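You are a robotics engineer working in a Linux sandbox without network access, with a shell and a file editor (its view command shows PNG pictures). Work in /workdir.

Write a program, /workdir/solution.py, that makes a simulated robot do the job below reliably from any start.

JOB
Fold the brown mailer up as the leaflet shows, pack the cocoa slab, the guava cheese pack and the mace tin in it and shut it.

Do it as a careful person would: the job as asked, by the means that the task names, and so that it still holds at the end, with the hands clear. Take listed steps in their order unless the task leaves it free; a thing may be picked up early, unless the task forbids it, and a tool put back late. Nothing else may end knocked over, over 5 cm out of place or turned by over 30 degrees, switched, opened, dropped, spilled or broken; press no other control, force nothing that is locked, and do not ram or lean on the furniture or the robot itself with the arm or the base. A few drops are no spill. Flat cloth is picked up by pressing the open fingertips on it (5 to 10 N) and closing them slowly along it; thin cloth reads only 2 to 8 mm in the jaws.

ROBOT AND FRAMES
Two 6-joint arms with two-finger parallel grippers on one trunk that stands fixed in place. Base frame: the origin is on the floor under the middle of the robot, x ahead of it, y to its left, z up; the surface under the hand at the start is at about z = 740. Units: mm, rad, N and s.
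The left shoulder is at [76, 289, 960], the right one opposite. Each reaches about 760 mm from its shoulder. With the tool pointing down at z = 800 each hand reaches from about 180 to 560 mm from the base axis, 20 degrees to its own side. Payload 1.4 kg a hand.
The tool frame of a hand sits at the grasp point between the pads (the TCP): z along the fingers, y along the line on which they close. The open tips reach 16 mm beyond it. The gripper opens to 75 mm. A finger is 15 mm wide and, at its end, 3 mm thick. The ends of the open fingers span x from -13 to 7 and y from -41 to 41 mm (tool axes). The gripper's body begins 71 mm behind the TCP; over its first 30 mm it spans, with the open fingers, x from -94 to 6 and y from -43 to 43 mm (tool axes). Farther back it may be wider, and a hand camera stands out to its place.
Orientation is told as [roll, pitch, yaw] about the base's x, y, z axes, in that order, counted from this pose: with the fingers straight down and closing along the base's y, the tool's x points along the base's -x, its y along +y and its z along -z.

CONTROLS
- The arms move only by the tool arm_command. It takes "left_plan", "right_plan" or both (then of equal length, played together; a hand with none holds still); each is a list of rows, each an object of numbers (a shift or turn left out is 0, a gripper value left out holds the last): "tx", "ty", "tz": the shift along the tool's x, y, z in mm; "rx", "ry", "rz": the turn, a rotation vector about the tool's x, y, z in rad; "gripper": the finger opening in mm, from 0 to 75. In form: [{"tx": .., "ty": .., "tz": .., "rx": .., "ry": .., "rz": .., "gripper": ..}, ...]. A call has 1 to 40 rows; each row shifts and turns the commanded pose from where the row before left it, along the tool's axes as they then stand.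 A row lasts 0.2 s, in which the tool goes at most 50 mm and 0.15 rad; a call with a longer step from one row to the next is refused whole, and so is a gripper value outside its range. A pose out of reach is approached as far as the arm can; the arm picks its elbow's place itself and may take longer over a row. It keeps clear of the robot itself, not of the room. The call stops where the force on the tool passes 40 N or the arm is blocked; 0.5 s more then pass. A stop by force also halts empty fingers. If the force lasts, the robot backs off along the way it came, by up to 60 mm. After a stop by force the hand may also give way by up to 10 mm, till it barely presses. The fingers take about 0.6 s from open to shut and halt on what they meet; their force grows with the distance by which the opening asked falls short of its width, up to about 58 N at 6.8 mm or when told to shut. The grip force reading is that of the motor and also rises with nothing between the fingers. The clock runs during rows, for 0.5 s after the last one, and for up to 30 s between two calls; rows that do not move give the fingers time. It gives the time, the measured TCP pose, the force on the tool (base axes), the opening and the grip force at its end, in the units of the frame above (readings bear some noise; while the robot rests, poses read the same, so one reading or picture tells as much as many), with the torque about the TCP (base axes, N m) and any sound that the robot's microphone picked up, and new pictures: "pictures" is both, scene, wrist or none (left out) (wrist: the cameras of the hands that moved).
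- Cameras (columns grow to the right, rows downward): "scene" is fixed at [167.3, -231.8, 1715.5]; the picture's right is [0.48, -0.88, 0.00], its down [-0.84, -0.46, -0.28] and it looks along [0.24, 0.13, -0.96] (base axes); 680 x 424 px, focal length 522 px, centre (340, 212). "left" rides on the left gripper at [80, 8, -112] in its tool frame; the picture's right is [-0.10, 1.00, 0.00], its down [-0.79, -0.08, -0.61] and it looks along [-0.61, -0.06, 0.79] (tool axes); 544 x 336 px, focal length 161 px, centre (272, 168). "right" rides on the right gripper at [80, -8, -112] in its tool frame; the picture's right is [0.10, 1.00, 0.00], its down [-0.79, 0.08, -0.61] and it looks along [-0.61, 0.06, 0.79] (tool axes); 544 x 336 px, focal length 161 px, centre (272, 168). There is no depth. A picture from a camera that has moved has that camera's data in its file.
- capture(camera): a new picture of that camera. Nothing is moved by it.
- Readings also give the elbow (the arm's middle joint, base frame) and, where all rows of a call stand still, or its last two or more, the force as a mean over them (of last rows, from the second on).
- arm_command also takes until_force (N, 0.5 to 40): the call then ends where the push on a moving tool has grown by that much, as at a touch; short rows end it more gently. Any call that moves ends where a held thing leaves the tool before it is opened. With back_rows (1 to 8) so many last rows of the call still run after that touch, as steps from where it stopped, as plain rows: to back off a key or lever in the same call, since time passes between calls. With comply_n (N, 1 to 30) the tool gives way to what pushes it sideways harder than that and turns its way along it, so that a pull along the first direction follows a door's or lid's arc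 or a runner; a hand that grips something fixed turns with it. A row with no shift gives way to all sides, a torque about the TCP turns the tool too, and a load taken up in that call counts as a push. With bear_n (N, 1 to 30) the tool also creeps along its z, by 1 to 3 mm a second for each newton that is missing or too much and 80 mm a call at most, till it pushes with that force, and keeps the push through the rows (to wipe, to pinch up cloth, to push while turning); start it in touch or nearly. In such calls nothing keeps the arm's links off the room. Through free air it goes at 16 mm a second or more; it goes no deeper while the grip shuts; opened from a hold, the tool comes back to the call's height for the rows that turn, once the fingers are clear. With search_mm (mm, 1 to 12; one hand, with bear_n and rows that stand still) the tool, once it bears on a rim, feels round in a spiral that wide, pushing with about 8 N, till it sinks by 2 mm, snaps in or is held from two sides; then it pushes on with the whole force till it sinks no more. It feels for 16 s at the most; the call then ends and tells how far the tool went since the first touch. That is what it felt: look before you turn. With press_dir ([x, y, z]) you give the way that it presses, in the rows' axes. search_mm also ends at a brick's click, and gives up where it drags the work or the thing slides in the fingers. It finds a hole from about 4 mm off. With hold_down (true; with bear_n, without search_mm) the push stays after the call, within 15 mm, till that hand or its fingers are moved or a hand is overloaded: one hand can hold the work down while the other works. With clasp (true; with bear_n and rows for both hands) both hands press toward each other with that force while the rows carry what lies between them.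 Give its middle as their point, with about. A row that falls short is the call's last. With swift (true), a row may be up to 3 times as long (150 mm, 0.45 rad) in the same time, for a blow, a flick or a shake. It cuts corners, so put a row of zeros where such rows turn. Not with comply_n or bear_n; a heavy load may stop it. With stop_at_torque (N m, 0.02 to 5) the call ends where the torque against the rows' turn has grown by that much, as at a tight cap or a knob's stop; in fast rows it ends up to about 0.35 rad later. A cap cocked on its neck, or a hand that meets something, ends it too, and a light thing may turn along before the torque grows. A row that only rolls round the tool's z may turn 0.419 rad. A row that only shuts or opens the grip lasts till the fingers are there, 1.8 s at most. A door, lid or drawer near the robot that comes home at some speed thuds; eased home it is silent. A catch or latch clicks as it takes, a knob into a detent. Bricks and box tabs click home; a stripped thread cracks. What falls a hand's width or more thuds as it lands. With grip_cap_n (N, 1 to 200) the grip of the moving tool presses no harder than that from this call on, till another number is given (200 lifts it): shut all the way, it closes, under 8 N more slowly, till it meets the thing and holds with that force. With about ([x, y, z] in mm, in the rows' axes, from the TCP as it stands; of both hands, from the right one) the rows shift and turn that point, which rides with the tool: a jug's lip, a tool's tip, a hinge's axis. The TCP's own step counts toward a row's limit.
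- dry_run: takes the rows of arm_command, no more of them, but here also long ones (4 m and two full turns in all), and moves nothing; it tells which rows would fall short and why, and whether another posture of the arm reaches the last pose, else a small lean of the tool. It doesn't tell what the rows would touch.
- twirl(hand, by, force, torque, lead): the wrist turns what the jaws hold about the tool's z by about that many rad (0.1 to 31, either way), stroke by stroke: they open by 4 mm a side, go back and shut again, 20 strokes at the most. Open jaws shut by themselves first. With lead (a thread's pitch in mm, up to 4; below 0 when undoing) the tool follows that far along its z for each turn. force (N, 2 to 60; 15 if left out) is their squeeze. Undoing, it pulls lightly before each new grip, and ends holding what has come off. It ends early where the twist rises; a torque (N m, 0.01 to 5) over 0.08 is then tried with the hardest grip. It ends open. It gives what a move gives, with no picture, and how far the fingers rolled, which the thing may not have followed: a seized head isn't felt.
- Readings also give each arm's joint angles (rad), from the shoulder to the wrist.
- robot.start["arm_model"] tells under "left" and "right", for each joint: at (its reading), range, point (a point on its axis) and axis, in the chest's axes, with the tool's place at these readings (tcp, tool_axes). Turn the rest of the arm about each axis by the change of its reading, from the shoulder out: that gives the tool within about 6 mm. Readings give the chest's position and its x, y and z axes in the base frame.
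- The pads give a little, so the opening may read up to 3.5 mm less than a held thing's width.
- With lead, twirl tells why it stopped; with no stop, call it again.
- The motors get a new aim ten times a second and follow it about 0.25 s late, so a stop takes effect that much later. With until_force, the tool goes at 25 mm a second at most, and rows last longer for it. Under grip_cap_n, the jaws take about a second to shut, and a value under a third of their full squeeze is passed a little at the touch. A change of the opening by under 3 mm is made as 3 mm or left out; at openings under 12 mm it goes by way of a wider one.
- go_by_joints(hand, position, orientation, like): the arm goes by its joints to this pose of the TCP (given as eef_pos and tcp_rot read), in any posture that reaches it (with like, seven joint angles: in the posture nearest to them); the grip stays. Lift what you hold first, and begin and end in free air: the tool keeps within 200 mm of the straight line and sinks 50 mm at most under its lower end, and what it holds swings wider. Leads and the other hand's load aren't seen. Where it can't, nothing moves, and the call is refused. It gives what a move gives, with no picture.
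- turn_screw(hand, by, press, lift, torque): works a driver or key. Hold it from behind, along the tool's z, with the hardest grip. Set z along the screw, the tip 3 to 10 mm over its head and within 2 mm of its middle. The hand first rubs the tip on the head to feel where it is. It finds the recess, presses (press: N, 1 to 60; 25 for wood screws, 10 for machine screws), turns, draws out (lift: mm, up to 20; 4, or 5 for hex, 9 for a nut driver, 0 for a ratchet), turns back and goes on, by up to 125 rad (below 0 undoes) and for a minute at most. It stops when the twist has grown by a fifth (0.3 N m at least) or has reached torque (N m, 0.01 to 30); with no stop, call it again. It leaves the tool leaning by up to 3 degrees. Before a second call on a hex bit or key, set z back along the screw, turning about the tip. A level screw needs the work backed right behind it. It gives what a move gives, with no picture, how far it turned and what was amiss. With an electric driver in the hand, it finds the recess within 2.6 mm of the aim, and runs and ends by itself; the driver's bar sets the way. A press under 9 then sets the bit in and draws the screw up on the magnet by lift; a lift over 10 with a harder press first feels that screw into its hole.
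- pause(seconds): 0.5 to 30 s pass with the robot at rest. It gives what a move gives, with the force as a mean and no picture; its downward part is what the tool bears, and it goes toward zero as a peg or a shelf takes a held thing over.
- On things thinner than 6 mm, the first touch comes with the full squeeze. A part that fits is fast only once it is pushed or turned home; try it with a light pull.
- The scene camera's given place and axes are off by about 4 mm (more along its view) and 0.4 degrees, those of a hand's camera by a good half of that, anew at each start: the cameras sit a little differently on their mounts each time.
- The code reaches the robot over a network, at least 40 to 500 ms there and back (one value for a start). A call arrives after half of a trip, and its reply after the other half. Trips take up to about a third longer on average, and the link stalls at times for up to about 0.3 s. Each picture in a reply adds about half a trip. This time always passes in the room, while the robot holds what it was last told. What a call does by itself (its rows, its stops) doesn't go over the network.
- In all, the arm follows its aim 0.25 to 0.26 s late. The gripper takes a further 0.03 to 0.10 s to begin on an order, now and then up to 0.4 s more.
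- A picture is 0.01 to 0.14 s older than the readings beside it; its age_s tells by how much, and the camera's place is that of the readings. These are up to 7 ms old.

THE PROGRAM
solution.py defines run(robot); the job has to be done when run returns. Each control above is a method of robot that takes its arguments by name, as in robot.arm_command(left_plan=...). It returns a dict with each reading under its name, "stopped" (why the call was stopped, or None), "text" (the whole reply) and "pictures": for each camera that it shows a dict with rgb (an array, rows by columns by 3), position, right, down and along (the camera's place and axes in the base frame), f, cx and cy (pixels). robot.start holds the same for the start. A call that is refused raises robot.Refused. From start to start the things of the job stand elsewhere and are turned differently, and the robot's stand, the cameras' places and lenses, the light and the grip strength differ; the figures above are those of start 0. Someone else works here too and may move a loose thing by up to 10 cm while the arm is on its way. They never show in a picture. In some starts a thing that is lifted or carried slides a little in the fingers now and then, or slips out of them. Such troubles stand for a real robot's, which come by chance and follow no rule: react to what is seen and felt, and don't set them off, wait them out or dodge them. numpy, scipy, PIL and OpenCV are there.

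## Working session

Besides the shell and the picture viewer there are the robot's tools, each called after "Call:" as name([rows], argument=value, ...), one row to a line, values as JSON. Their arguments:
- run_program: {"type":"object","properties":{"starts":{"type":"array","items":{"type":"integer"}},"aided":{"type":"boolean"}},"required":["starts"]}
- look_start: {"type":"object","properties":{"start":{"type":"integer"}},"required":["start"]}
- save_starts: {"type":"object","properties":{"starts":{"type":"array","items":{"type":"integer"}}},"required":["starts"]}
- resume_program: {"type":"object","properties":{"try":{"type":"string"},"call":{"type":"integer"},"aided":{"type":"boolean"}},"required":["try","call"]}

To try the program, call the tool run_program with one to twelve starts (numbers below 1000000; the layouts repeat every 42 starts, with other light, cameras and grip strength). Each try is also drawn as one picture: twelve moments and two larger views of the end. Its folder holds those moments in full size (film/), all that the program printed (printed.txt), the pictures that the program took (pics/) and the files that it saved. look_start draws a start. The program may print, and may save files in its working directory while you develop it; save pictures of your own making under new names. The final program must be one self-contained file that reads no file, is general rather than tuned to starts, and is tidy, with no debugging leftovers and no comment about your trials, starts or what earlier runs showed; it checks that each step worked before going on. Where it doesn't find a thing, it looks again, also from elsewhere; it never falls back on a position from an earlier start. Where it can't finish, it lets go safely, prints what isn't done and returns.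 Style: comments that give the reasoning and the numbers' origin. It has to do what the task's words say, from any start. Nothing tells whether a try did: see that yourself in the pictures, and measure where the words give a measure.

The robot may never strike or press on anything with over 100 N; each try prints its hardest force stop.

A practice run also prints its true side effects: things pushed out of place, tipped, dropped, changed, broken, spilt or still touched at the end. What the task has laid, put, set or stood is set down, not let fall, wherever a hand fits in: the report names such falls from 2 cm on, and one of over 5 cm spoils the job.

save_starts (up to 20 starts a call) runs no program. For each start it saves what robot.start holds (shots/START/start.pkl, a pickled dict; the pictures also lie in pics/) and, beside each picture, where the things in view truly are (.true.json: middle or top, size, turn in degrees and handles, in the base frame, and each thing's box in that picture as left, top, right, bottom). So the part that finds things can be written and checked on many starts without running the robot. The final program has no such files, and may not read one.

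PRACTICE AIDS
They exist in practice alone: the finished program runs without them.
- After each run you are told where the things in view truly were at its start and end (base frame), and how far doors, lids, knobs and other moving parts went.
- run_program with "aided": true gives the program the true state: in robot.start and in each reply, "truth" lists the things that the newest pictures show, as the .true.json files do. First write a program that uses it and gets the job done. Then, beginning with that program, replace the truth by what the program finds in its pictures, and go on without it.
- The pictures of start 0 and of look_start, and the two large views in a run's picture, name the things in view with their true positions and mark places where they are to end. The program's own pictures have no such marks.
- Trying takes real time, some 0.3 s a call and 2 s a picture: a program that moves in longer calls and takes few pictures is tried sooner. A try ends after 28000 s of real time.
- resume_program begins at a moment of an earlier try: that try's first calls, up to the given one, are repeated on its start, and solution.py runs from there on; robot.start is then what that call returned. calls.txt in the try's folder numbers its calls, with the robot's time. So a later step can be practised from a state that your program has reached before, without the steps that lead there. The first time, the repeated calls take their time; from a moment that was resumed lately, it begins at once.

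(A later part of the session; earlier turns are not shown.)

```bash
cd /workdir; wc -l *.py; cat solution.py
```

```text
# NOTES (survive compaction)
Leaflet: 1 blank; 2 front+back wall up; 3 ears in; 4 outer walls up; 5 inner walls rolled over (tabs in slots); 6 wings+tuck flap folded; 7 shut (flap inside front wall).
Mailer frame (u,v), truth yaw = angle of u; v toward lid. base u+-83.3, v+-51.5, t~3, table z=740. Same size in all 42 layouts; any yaw; centre x 238..496, y -290..107.
 front wall hinge v=-51.5 (65 high, u+-79.8, thumb notch); back wall v=51.5..116.5; ears hinge u=+-79.8; outer wall hinge +-83.3, top 148.3, inner 155..~218; lid 116.5..216; wings hinge +-72; tuck flap hinge 216.
 items 16 thick: cocoa 85x45 (dark red), guava 70x42 (pink) on left; mace 62x44 (yellow) on right.
Scene cam blocked by plant: fully in layout 12; partly 6,8,16,25. Glare in 11,39,21,33,41. shots/N has start pics for N=0..41. tmp/mont.py OUT COLS SCALE files = montage
   54 arm.py
  119 ex.py
   95 f2.py
   89 f3.py
  132 fold.py
   47 geo.py
   90 lib.py
   43 opt.py
    4 solution.py
  121 vis.py
  794 total
import sys; sys.path.insert(0,'/workdir')
from f3 import *
def run(robot):
    e=Ex(robot,34); tuck(e)
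```

```bash
cd /workdir; cat f3.py
```

```text
from f2 import *
BOX=dict(front=90,back=89,fearR=90,bearR=90,outerR=90,topR=85,innerR=95,fearL=90,bearL=90,outerL=90,topL=85,innerL=95)
WING=A((-30,25,-10,80),(0,25,0,80),(40,25,5,80),(70,25,15,80),(100,25,30,80),(130,25,42,65),(175,25,48,45))
def wing_at(ph,F=0,z=108,o=None):
    a=np.interp(ph,[30,70],[44,41])
    d=A(np.cos(ph*D),-np.sin(ph*D),0); n=A(-np.sin(ph*D),-np.cos(ph*D),0); p=A(72,51.5+np.interp(ph,[0,30,70,120],[0,-7,-6,0]),z)+d*a-n*5
    return W(p,aim(*(o or [np.interp(ph,WING[:,0],WING[:,k]) for k in(1,2,3)])),(0,0,16),n*F,0)
P2=W((-42,-51.5,50),ori((1,0,-1.05),(-1,0,-1)),g=0)
def wing(e,s,top=178,t=1):
    h,o=HN[s],HN[-s]; P=mirror(P2,s); back=-P.R[:,2]; at=lambda a,F=0:mirror(wing_at(a,F),s)
    e.go(**{o:[P.but(d=back*50+A(0,-5,25),g=40)]},v=150,grip_cap_n=200); sync(e,o)
    e.go(**{o:[P.but(g=40)]},v=80); e.go(**{o:[P]*6},grip_cap_n=20); e.go(**{o:[P.but(F=(0,0,-8))]*2},pictures='wrist'); e.st('pinched',o); e.relocate()
    w=at(-35); e.go(**{h:[w.but(p=(200*s,20,125)),w.but(d=(70*s,0,5)),w]},v=150,pictures='wrist')
    for a,b,F0,F1 in((-35,15,0,1.2),(15,50,1.2,1.6),(50,100,1.6,2),(100,150,2,2.5),(150,top,2.5,4)):
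        sweep(e,h,at,a,b,F0,F1,pictures='wrist'); e.st(f'wing {b}',h)
    wait(e,t); sweep(e,h,at,top,70,2,0); e.go(**{h:[at(70).but(d=(70*s,-10,20))]},v=120,pictures='both'); e.st('rest')
    w=P.but(g=40); e.go(**{o:[P,w,w,w,w.but(d=back*60+A(0,0,20)),w.but(d=back*60+A(-90*s,0,30))]},v=120)

LH=A(0,51.5,66.4)
def lid_frame(lam,ph):
    """corner point, unit vectors along lid and flap"""
    l=A(0,-np.sin(lam*D),np.cos(lam*D)); f=A(0,-np.sin((lam+ph)*D),np.cos((lam+ph)*D)); return LH+99.5*l,l,f
def flap_pinch(ph,g=0,b=28,gam=55,u=25,lam=0):
    c,l,f=lid_frame(lam,ph); U=A(1,0,0)
    return W(c+f*b+U*u,ori(-U*np.cos(gam*D)-f*np.sin(gam*D),U-f),g=g)
def cup(lam,ph,t,b,g,F=(0,0,0),u=15):
    """front fingertip on the flap, b from its hinge; tool t degrees from vertical, pointing to the back"""
    c,l,f=lid_frame(lam,ph); n=np.cross(f,A(1,0,0)); R=ori((0,np.sin(t*D),-np.cos(t*D)),(1,0,0))
    return W(c+f*b+n*1.4+A(u,0,0),R,(0,-np.sign(R[1,1])*g/2,16),F,g)
def local(e,p,R,**k): return W(e.B.T@(p-e.c),e.B.T@R,**k)
def pack1(e,name,level,tilt=25):
    t=e.b.ever[name]; c=A(*t['centre']); s=1 if c[1]<0 else -1; h=HN[s]
    d=A(np.cos(t['yaw']*D),np.sin(t['yaw']*D),0); d*=np.sign(d@(A(60,-300*s,0)-c))
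    R=ori(-UP*np.cos(tilt*D)-d*np.sin(tilt*D),d); w=local(e,A(c[0],c[1],TABLE+4)-d*3,R,off=(0,0,16))
    e.go(**{h:[W((240*s,-20,130),e.B.T@e.at[h][1])]},v=200)
    e.go(**{h:[w.but(d=(0,0,110),g=66),w.but(d=(0,0,40))]},v=200,grip_cap_n=200); e.go(**{h:[w,w]},v=80)
    e.go(**{h:[w.but(g=0)]*8},grip_cap_n=7,pictures='wrist'); print(name,gap(e,h),e.b.r[h+'_gripper_force'],e.tip(h))
    p=mirror(W((-3,-1,2.8+16*level+5),ori((-np.sin(tilt*D),0,-np.cos(tilt*D)),(1,0,0))),s)
    e.go(**{h:[w.but(d=(0,0,100)),p.but(p=(240*s,-12,105)),p.but(p=(p.p[0]+30*s,-8,105)),p.but(p=(p.p[0],-1,85))]},v=150,pictures='wrist'); e.relocate()
    e.go(**{h:[p,p]},v=60,pictures='wrist'); g=gap(e,h)+9; e.st('put',h)
    e.go(**{h:[p.but(g=g)]*3+[p.but(p=(p.p[0],-1,90)),p.but(p=(240*s,-20,130))]},v=100,pictures='both'); print(e.b.ever[name]); e.relocate()
def pack(e):
    e.go(right=[W((240,-20,130),e.B.T@e.at['right'][1])],v=200)
    for i,n in enumerate(('cocoa slab','guava cheese pack','mace tin')): pack1(e,n,i)
def prefold(e,top=78):
    at=lambda a,g=0,**k:flap_pinch(a,g,gam=58,**k); w=at(0,40); up=-w.R[:,2]
    e.go(right=[w.but(p=(170,20,200)),w.but(d=up*50+A(0,0,0))],v=150,grip_cap_n=200); e.go(right=[w],v=80); e.go(right=[at(0)]*6,grip_cap_n=15,pictures='wrist'); e.st('flap pinched','right')
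    e.go(right=[at(a) for a in np.linspace(10,top,8)],v=80,pictures='both'); e.st('folded','right'); wait(e,12)
    w=at(45,30); e.go(right=[at(65),at(55),at(45),w,w,w,w.but(d=-w.R[:,2]*60)],v=80,pictures='both'); e.st('rest'); e.relocate()
def cup2(lam,ph,F=0,g=45,u=15):
    t=np.interp(lam,[0,10,38,56,70],[15,10,8,22,22]); w=cup(lam,ph,t,np.interp(lam,[0,15,56,70],[49,45,40,30]),g,u=u)
    c,l,f=lid_frame(lam,ph); lean=np.interp(lam,[0,56],[32,15]); R=Ry(lean*D)@w.R
    return W(w.p,R,w.off+A(6,0,0),-np.cross(f,A(1,0,0))*F,g)
def lid_press(lam,F=0,s=62,g=75):
    c,l,f=lid_frame(lam,0); n=np.cross(l,A(1,0,0)); t=np.interp(lam,[68,90],[15,3]); R=Ry(15*D)@ori((0,np.sin(t*D),-np.cos(t*D)),(1,0,0))
    return W(LH+l*s+n*1.4+A(15,0,0),R,(6,np.sign(R[1,1])*g/2,16),-n*F,g)
def tuck(e):
    G=lambda x,**k:e.go(right=x,pictures='wrist',**k); w=cup2(0,35)
    G([w.but(d=(90,-10,25)),w.but(d=(0,-8,12))],v=120,grip_cap_n=200)
    G([cup2(0,45,.5),cup2(3,60,1.5),cup2(6,75,2.5)],v=50); e.st('75','right')
    G([cup2(8,90,3),cup2(10,105,3.5),cup2(12,116,3.5)],v=50); e.st('116','right'); wait(e,2)
    G([cup2(l,116,3.5) for l in(20,30,40)],v=50); e.st('l40','right')
    G([cup2(l,116,3.5) for l in(46,52)],v=50); e.st('l52','right')
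    G([cup2(l,116,3.5) for l in(58,62)],v=50); e.st('l62','right')
    G([cup2(68,110,2.5)],v=50); e.st('l68','right')
    G([lid_press(70,2,g=55),lid_press(72,3)],v=50); e.st('open','right')
    G([lid_press(80,5),lid_press(90,8)],v=50); e.st('home','right'); wait(e,10)
    G([lid_press(90),lid_press(90).but(d=(30,0,70))],v=80); e.st('free'); wait(e,20); e.b.cap('right'); e.b.cap('scene'); e.st('later')
class Servo:
    """carries a command offset that cancels the arm's lag"""
    def __init__(s,e,h,lim=35): s.e,s.h,s.b,s.lim=e,h,np.zeros(3),lim
    def go(s,ws,tag=None,gain=.8,**k):
        for i,w in enumerate(ws):
            s.e.go(**{s.h:[w.but(d=s.b)]},v=60,**k,**(dict(pictures='wrist') if tag and i==len(ws)-1 else {}))
            err=w.p-s.e.tip(s.h); s.b=s.b+gain*err; s.b*=min(1,s.lim/np.linalg.norm(s.b))
        if tag: s.e.st(tag,s.h); print('     err',err,'bias',s.b)
def tuck(e):
    G=lambda x,**k:e.go(right=x,pictures='wrist',**k); w=cup2(0,32)
    G([w.but(d=(90,-10,25)),w.but(d=(0,-8,12))],v=120,grip_cap_n=200); S=Servo(e,'right')
    f=lambda l,p,F:cup2(l,p).but(F=F)
    S.go([f(0,38,(0,0,0)),f(3,50,(0,0,-1)),f(6,62,(0,0,-2)),f(9,75,(0,0,-2.5))],'75')
    S.go([f(12,90,(0,0,-3)),f(14,104,(0,0,-3)),f(16,116,(0,0,-3))],'116')
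    S.go([f(l,116,(0,0,-3)) for l in(22,28,34,40)],'l40')
    S.go([f(l,116,(0,0,-3)) for l in(45,50)],'l50')
    S.go([f(l,116,(0,0,-3)) for l in(55,60)],'l60')
    S.go([f(66,111,(0,0,-3))],'l66')
    G([lid_press(68,2,g=55),lid_press(70,3)],v=50); e.st('open','right')
    G([lid_press(80,5),lid_press(90,8)],v=50); e.st('home','right'); print(e.b.r.get('heard')); wait(e,10)
    G([lid_press(90),lid_press(90).but(d=(30,0,70))],v=80); e.st('free'); wait(e,20); e.b.cap('right'); e.b.cap('scene'); e.st('later')
```

```bash
cd /workdir; cat ex.py; cat geo.py
```

```text
from arm import *
np.set_printoptions(precision=1,suppress=True,linewidth=200)
def unit(v): v=np.asarray(v,float); return v/np.linalg.norm(v)
def ori(z,x):
    z=unit(z); x=unit(np.asarray(x,float)-z*(z@np.asarray(x,float))); return np.c_[x,np.cross(z,x),z]
HAND=np.array([(x,y,z) for x in(-94,6) for y in(-43,43) for z in(-101,-71)]+[(0,-43,16),(0,43,16),(97,-15,-112),(97,15,-112)],float)
CHECK=[None]
class W:
    """tool point `off` at p (mailer frame), tool axes R, pushing with F"""
    def __init__(s,p,R,off=(0,0,16),F=(0,0,0),g=None): s.p,s.R,s.off,s.F,s.g=A(*p),R,A(*off),A(*F),g
    def but(s,**k):
        d=dict(p=s.p,R=s.R,off=s.off,F=s.F,g=s.g); dp=k.pop('d',None); d.update(k)
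        if dp is not None: d['p']=A(*d['p'])+dp
        return W(**d)
class Ex:
    def __init__(s,robot,cal=None):
        st=robot.start; s.rb=robot
        cmd=None; ever={}; st0=st
        if st.get('time_s',0)>0:
            import glob
            st0=load('/workdir/runs/020_start34')[0]
            for d in sorted(glob.glob('/workdir/runs/*_start34'))[::-1]:
                if not os.path.exists(d+'/log.pkl'): continue
                ever={}
                for r in load(d):
                    ever.update({t['name'].replace('brown mailer ',''):t for t in r.get('truth',[])})
                    if r['tag']!='start' and abs(r.get('time_s',-1)-st['time_s'])<.3 and all(np.abs(A(*r.get(h+'_eef_pos',(0,0,0)))-st[h+'_eef_pos']).max()<1 for h in('left','right')):
                        cmd=r['cmd']; break
                if cmd: break
            assert cmd
        s.b=Bot(robot,cmd); s.b.ever={**ever,**getattr(s.b,'ever',{})}; s.arm={h:Arm(h,st0) for h in('left','right')}
        X=pickle.load(open(f'/workdir/tmp/calib{cal}.pkl','rb'))
        for h in X: s.arm[h].x=X[h]; s.arm[h].trim=A(0,0,-3)
        s.at={}
        for h,a in s.arm.items(): rd=a.read(st); a.q=rd[2]; s.at[h]=(*a.true(rd),np.zeros(3),A(0,0,16))
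        s.relocate()
    def save(s): pickle.dump(dict(cmd=s.b.cmd,arm=s.arm,at=s.at,B=s.B,c=s.c,ever=s.b.ever),open(f'state{s.b.n}.pkl','wb'))
    def relocate(s):
        x,y,a=true_pose(s.b.ever); s.B=Rz(a); s.c=A(x,y,TABLE)
    def go(s,left=None,right=None,v=100,w=.7,**kw):
        Ws={h:(x if isinstance(x,list) else [x]) for h,x in(('left',left),('right',right)) if x is not None}
        out={h:[] for h in Ws}; seen=set()
        for k in range(max(map(len,Ws.values()))):
            seg={}; n=1
            for h in Ws:
                t=Ws[h][min(k,len(Ws[h])-1)]; p0,Ra,F0,_=s.at[h]; p0=p0+Ra@t.off
                p1,Rb,F1=s.c+s.B@t.p,s.B@t.R,s.B@t.F; r=lg(Ra.T@Rb); seg[h]=(p0,p1,Ra,r,F0,F1,t)
                n=max(n,np.ceil(np.linalg.norm(p1-p0)/(v*.2)),np.ceil(np.linalg.norm(r)/(w*.19)),np.ceil(np.linalg.norm(F1-F0)/3))
                s.at[h]=(p1-Rb@t.off,Rb,F1,t.off)
            for h,(p0,p1,Ra,r,F0,F1,t) in seg.items():
                a=s.arm[h]
                for f in np.arange(1,n+1)/n:
                    R=Ra@rv(r*f); c,q,e,m=a.solve(p0+(p1-p0)*f-R@t.off,R,F0+(F1-F0)*f,t.off); a.q=q
                    if e>2 or m<-.02: raise RuntimeError(f'UNREACH {h} {t.p} {e:.1f} {q.round(2)} {m:.2f}')
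                    HP=HAND@c[1].T+c[0]
                    if CHECK[0] and (f==1 or int(f*n+.5)%2==0):
                        hit=CHECK[0](W(s.B.T@(p0+(p1-p0)*f-s.c),s.B.T@R,t.off),s.b.r[h+'_finger_gap'] if t.g is None else t.g,a.s,true_angles(s.b.ever))
                        if hit and hit not in seen: seen.add(hit); print('HIT',h,hit,t.p)
                    if ((HP[:,0]<178)&(HP[:,2]<880)).any(): print('BODY',h,t.p,HP[:,0].min().round())
                    out[h].append((*c,t.g))
        r=s.b.move(**out,v=245,w=.74,**kw)
        for h in s.arm:
            if r['stopped'] or any(k.startswith(h+' hand') for k in r): a=s.arm[h]; rd=a.read(r); a.q=rd[2]; s.at[h]=(*a.true(rd),np.zeros(3),s.at[h][3])
        return r
    def tip(s,h,off=None):
        a=s.arm[h]; p,R=a.true(a.read(s.b.r)); return s.B.T@(p+R@(s.at[h][3] if off is None else A(*off))-s.c)
    def force(s,h):
        a=s.arm[h]; rd=a.read(s.b.r); qc,_=a.K.ik(*s.b.cmd[h],rd[2]); q,_=a.K.ik(rd[0],rd[1],rd[2]); J=a.K.jac(q); J=J[:3]+np.cross(J[3:].T,rd[1]@s.at[h][3]).T
        w=1/A(.4,.6,.5,.12,.12,.1); return s.B.T@np.linalg.lstsq(J.T/1000*w[:,None],(qc-q)*KP*w,rcond=None)[0]
    def st(s,tag,*hs):
        an=true_angles(s.b.truth); m=s.b.ever['brown mailer']
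        print(tag,' '.join(f'{k}={v:.0f}' for k,v in an.items() if abs(v)>=.5),'|',[int(v) for v in m['centre']],int(m['yaw']),m['tilt'] or '',*[f"{h[0]}{s.tip(h)}F{s.force(h)}" for h in hs],*[v for k,v in s.b.r.items() if 'sound' in k or 'heard' in k or 'micro' in k],*[l for l in s.b.r['text'].split('\n') if 'click' in l])

UP=A(0,0,1)
def pad(out,t,cam,g):
    """tool axes and pad point of the outer finger; the tip points inward by t degrees"""
    R=ori(-A(*out)*np.sin(t*D)-UP*np.cos(t*D),cam); return R,(0,g/2*np.sign(R[:,1]@A(*out)),16)
def arc(out,a): return A(*out)*np.cos(a*D)+UP*np.sin(a*D), -A(*out)*np.sin(a*D)+UP*np.cos(a*D)

def drag(e,x,y,yaw,F=2.5):
    L=W((-110,0,3),ori((.3,0,-1),(-1,-.5,0)),g=0); R=W((110,0,3),ori((-.3,0,-1),(1,-.5,0)),g=0)
    e.go(L.but(d=(0,0,50)),R.but(d=(0,0,50)),v=200)
    e.go([L.but(d=(0,0,6)),L.but(F=(0,0,-F))],[R.but(d=(0,0,6)),R.but(F=(0,0,-F))],v=60)
    e.B=Rz(yaw*D); e.c=A(x,y,TABLE)
    dl=np.zeros(3); dr=np.zeros(3)
    for k in range(3):
        e.go(L.but(F=(0,0,-F),d=dl),R.but(F=(0,0,-F),d=dr),v=50,w=.3)
        dl+=(L.p-e.tip('left'))*A(1,1,0); dr+=(R.p-e.tip('right'))*A(1,1,0)
    e.go([L,L.but(d=(0,0,70))],[R,R.but(d=(0,0,70))],pictures='both'); e.st('dragged'); e.relocate()

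class Rocker:
    def __init__(s,e,h,out,cam,lean=0): s.e,s.h,s.out,s.cam,s.lean=e,h,A(*out),cam,lean
    def w(s,t,gap,F=0,g=None,dz=0):
        R,o=pad(s.out,t,s.cam,gap); return W(s.P+UP*dz,R@Ry(-s.lean*D),A(*o)*A(1,-1,1)+A(6*(s.lean>0),0,0),(0,0,-F),g)
    def go(s,x,**k): return s.e.go(**{s.h:x},**k)
    def show(s,t): b=s.e.b; s.e.st(t,s.h); print('   ',b.r[s.h+'_force'],b.r[s.h+'_finger_gap'],b.r[s.h+'_gripper_force'])
    def land(s,P,F=18,t=3,high=30,g=75):
        s.P=A(*P); s.go([s.w(t,g,0,g,high)],v=200,grip_cap_n=200); s.go([s.w(t,g,0,g,10)]); align(s.e,s.h); s.go([s.w(t,g,0,g,6),s.w(t,g,1),s.w(t,g,1),s.w(t,g,F)],v=60)

def hold(e,h,w,F,high=60):
    e.go(**{h:w.but(d=(0,0,high))},v=200); e.go(**{h:[w.but(d=(0,0,6)),w.but(F=(0,0,-1)),w.but(F=(0,0,-1)),w.but(F=(0,0,-F))]},v=60)

def see(e,h,tag=''):
    """true tool pose in the mailer frame from the flat outline"""
    pic=e.b.cap(h); a=e.arm[h]; c,info=fit_cam(pic['rgb'],a.cam(a.read(e.b.r)),e.B,e.c,rads=(8,6,4,3,2),ang=true_angles(e.b.ever)); p,R=a.tool_of(c)
    p,R=e.B.T@(p-e.c),e.B.T@R; g=e.b.r[h+'_finger_gap']; an=true_angles(e.b.truth)
    pm,Rm=a.true(a.read(e.b.r))
    print(tag,p+R@A(0,g/2,16),p+R@A(0,-g/2,16),'g',g,e.b.r[h+'_gripper_force'],'err',p-e.B.T@(pm-e.c),lg(R@(e.B.T@Rm).T)/D,len(info['r']),{k:v for k,v in an.items() if abs(v)>.4})
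    return p,R

def align(e,h):
    """shift the hand's model so that it agrees with what its camera sees of the blank"""
    sync(e,h); pic=e.b.cap(h); a=e.arm[h]; rd=a.read(e.b.r); c,info=fit_cam(pic['rgb'],a.cam(rd),e.B,e.c,rads=(8,6,4,3,2),ang=true_angles(e.b.ever)); p,R=a.tool_of(c); pm,Rm=a.true(rd)
    d=(p+R@A(0,0,16))-(pm+Rm@A(0,0,16)); a.trim=a.trim+d*A(1,1,0); print('    align',d,lg(R@Rm.T)/D,len(info['r']))

def sync(e,h):
    p,R=e.b.pose(h)
    if np.linalg.norm(p-e.b.cmd[h][0])>7 or np.linalg.norm(lg(R.T@e.b.cmd[h][1]))>.04:
        print('SYNC',h,p-e.b.cmd[h][0]); e.b.cmd[h]=(p,R); a=e.arm[h]; rd=a.read(e.b.r); e.at[h]=(*a.true(rd),np.zeros(3),e.at[h][3])
from ex import *
S_=A(0,15,35,50,58,63,72); XE=A(-6,-22,-42,-60,-78,-95,-95)
def hand_pts(gap,side):
    P=[];T=[]
    for s in np.r_[0:20:2.5,20:72.1:4]:
        xe=np.interp(s,S_,XE); th=np.interp(s,[0,35,70],[2.5,8,23])
        for x in np.linspace(xe,6,int((6-xe)/4)+2):
            for k in(-1,1):
                for y in(0,th/2,th): P.append((x,k*(gap/2+y),16-s)); T.append('tip' if s<12 else 'finger')
    for x in np.linspace(-94,6,21):
        for y in np.linspace(-43,43,18):
            for z in np.linspace(-101,-56,10):
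                if x in(-94,6) or abs(y)==43 or z in(-101,-56): P.append((x,y,z)); T.append('body')
    for z in np.arange(-195,-100,5):
        for a in np.arange(0,360,12)*D: P.append((-44+33*np.cos(a),33*np.sin(a),z)); T.append('wrist')
    for x in np.arange(0,100,4):
        for a in np.arange(0,360,45)*D: r=7 if x<70 else 15; P.append((x,8*side+r*np.cos(a),-118+r*np.sin(a))); T.append('cam')
    return np.array(P),np.array(T)
_C={}
def cloud(w,gap,side):
    k=(round(gap),side)
    if k not in _C: _C[k]=hand_pts(*k)
    P,T=_C[k]; return (P-w.off)@w.R.T+w.p,T
def poly_d(p,poly):
    a=np.array(poly,float); b=np.roll(a,-1,0); e=b-a; d=p[:,None]-a; t=np.clip((d*e).sum(-1)/(e*e).sum(-1),0,1)
    dist=np.linalg.norm(d-t[...,None]*e,axis=-1).min(1)
    with np.errstate(all='ignore'): c=((a[:,1]>p[:,None,1])!=(b[:,1]>p[:,None,1]))&(d[...,0]<e[:,0]*d[...,1]/e[:,1])
    return np.where(c.sum(1)%2==1,0,dist)
def clear(w,gap,side,ang,lim=8):
    P,T=cloud(w,gap,side); out=[]
    for n,(R,t) in frames(ang).items():
        Q=(P-t)@R; m=np.abs(Q[:,2])<lim+3
        if not m.any(): continue
        d=np.hypot(poly_d(Q[m,:2],PAN[n][3]),np.maximum(np.abs(Q[m,2])-1.4,0))
        for part in('tip','finger','body','wrist','cam'):
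            k=T[m]==part
            if k.any() and d[k].min()<lim: out.append(f'{n}/{part}:{d[k].min():.0f}')
    k=T!='tip'
    if P[k,2].min()<lim: out.append(f'table/{T[k][P[k,2].argmin()]}:{P[k,2].min():.0f}')
    return out
ST=pickle.load(open('/workdir/shots/34/start.pkl','rb')); ARM={h:Arm(h,ST) for h in('left','right')}
B0=Rz(-90*D); C0=A(365,0,740)
def place(x,y,yaw): B0[:]=Rz(yaw*D); C0[:]=(x,y,740)
def check(tag,h,w,gap,ang,lim=8,c0=C0):
    a=ARM[h]; R=B0@w.R; c,q,e,m=a.solve(c0+B0@w.p-R@w.off,R,B0@w.F,w.off,q0=a.K.at)
    HP=HAND@c[1].T+c[0]; x=HP[HP[:,2]<880,0]; x=x.min() if len(x) else 999
    print(tag,f'e={e:.0f} m={m:.2f} x={x:.0f}',' '.join(clear(w,gap,1 if h=='left' else -1,ang,lim)), '' if e<1 and m>.05 else q.round(2))
```

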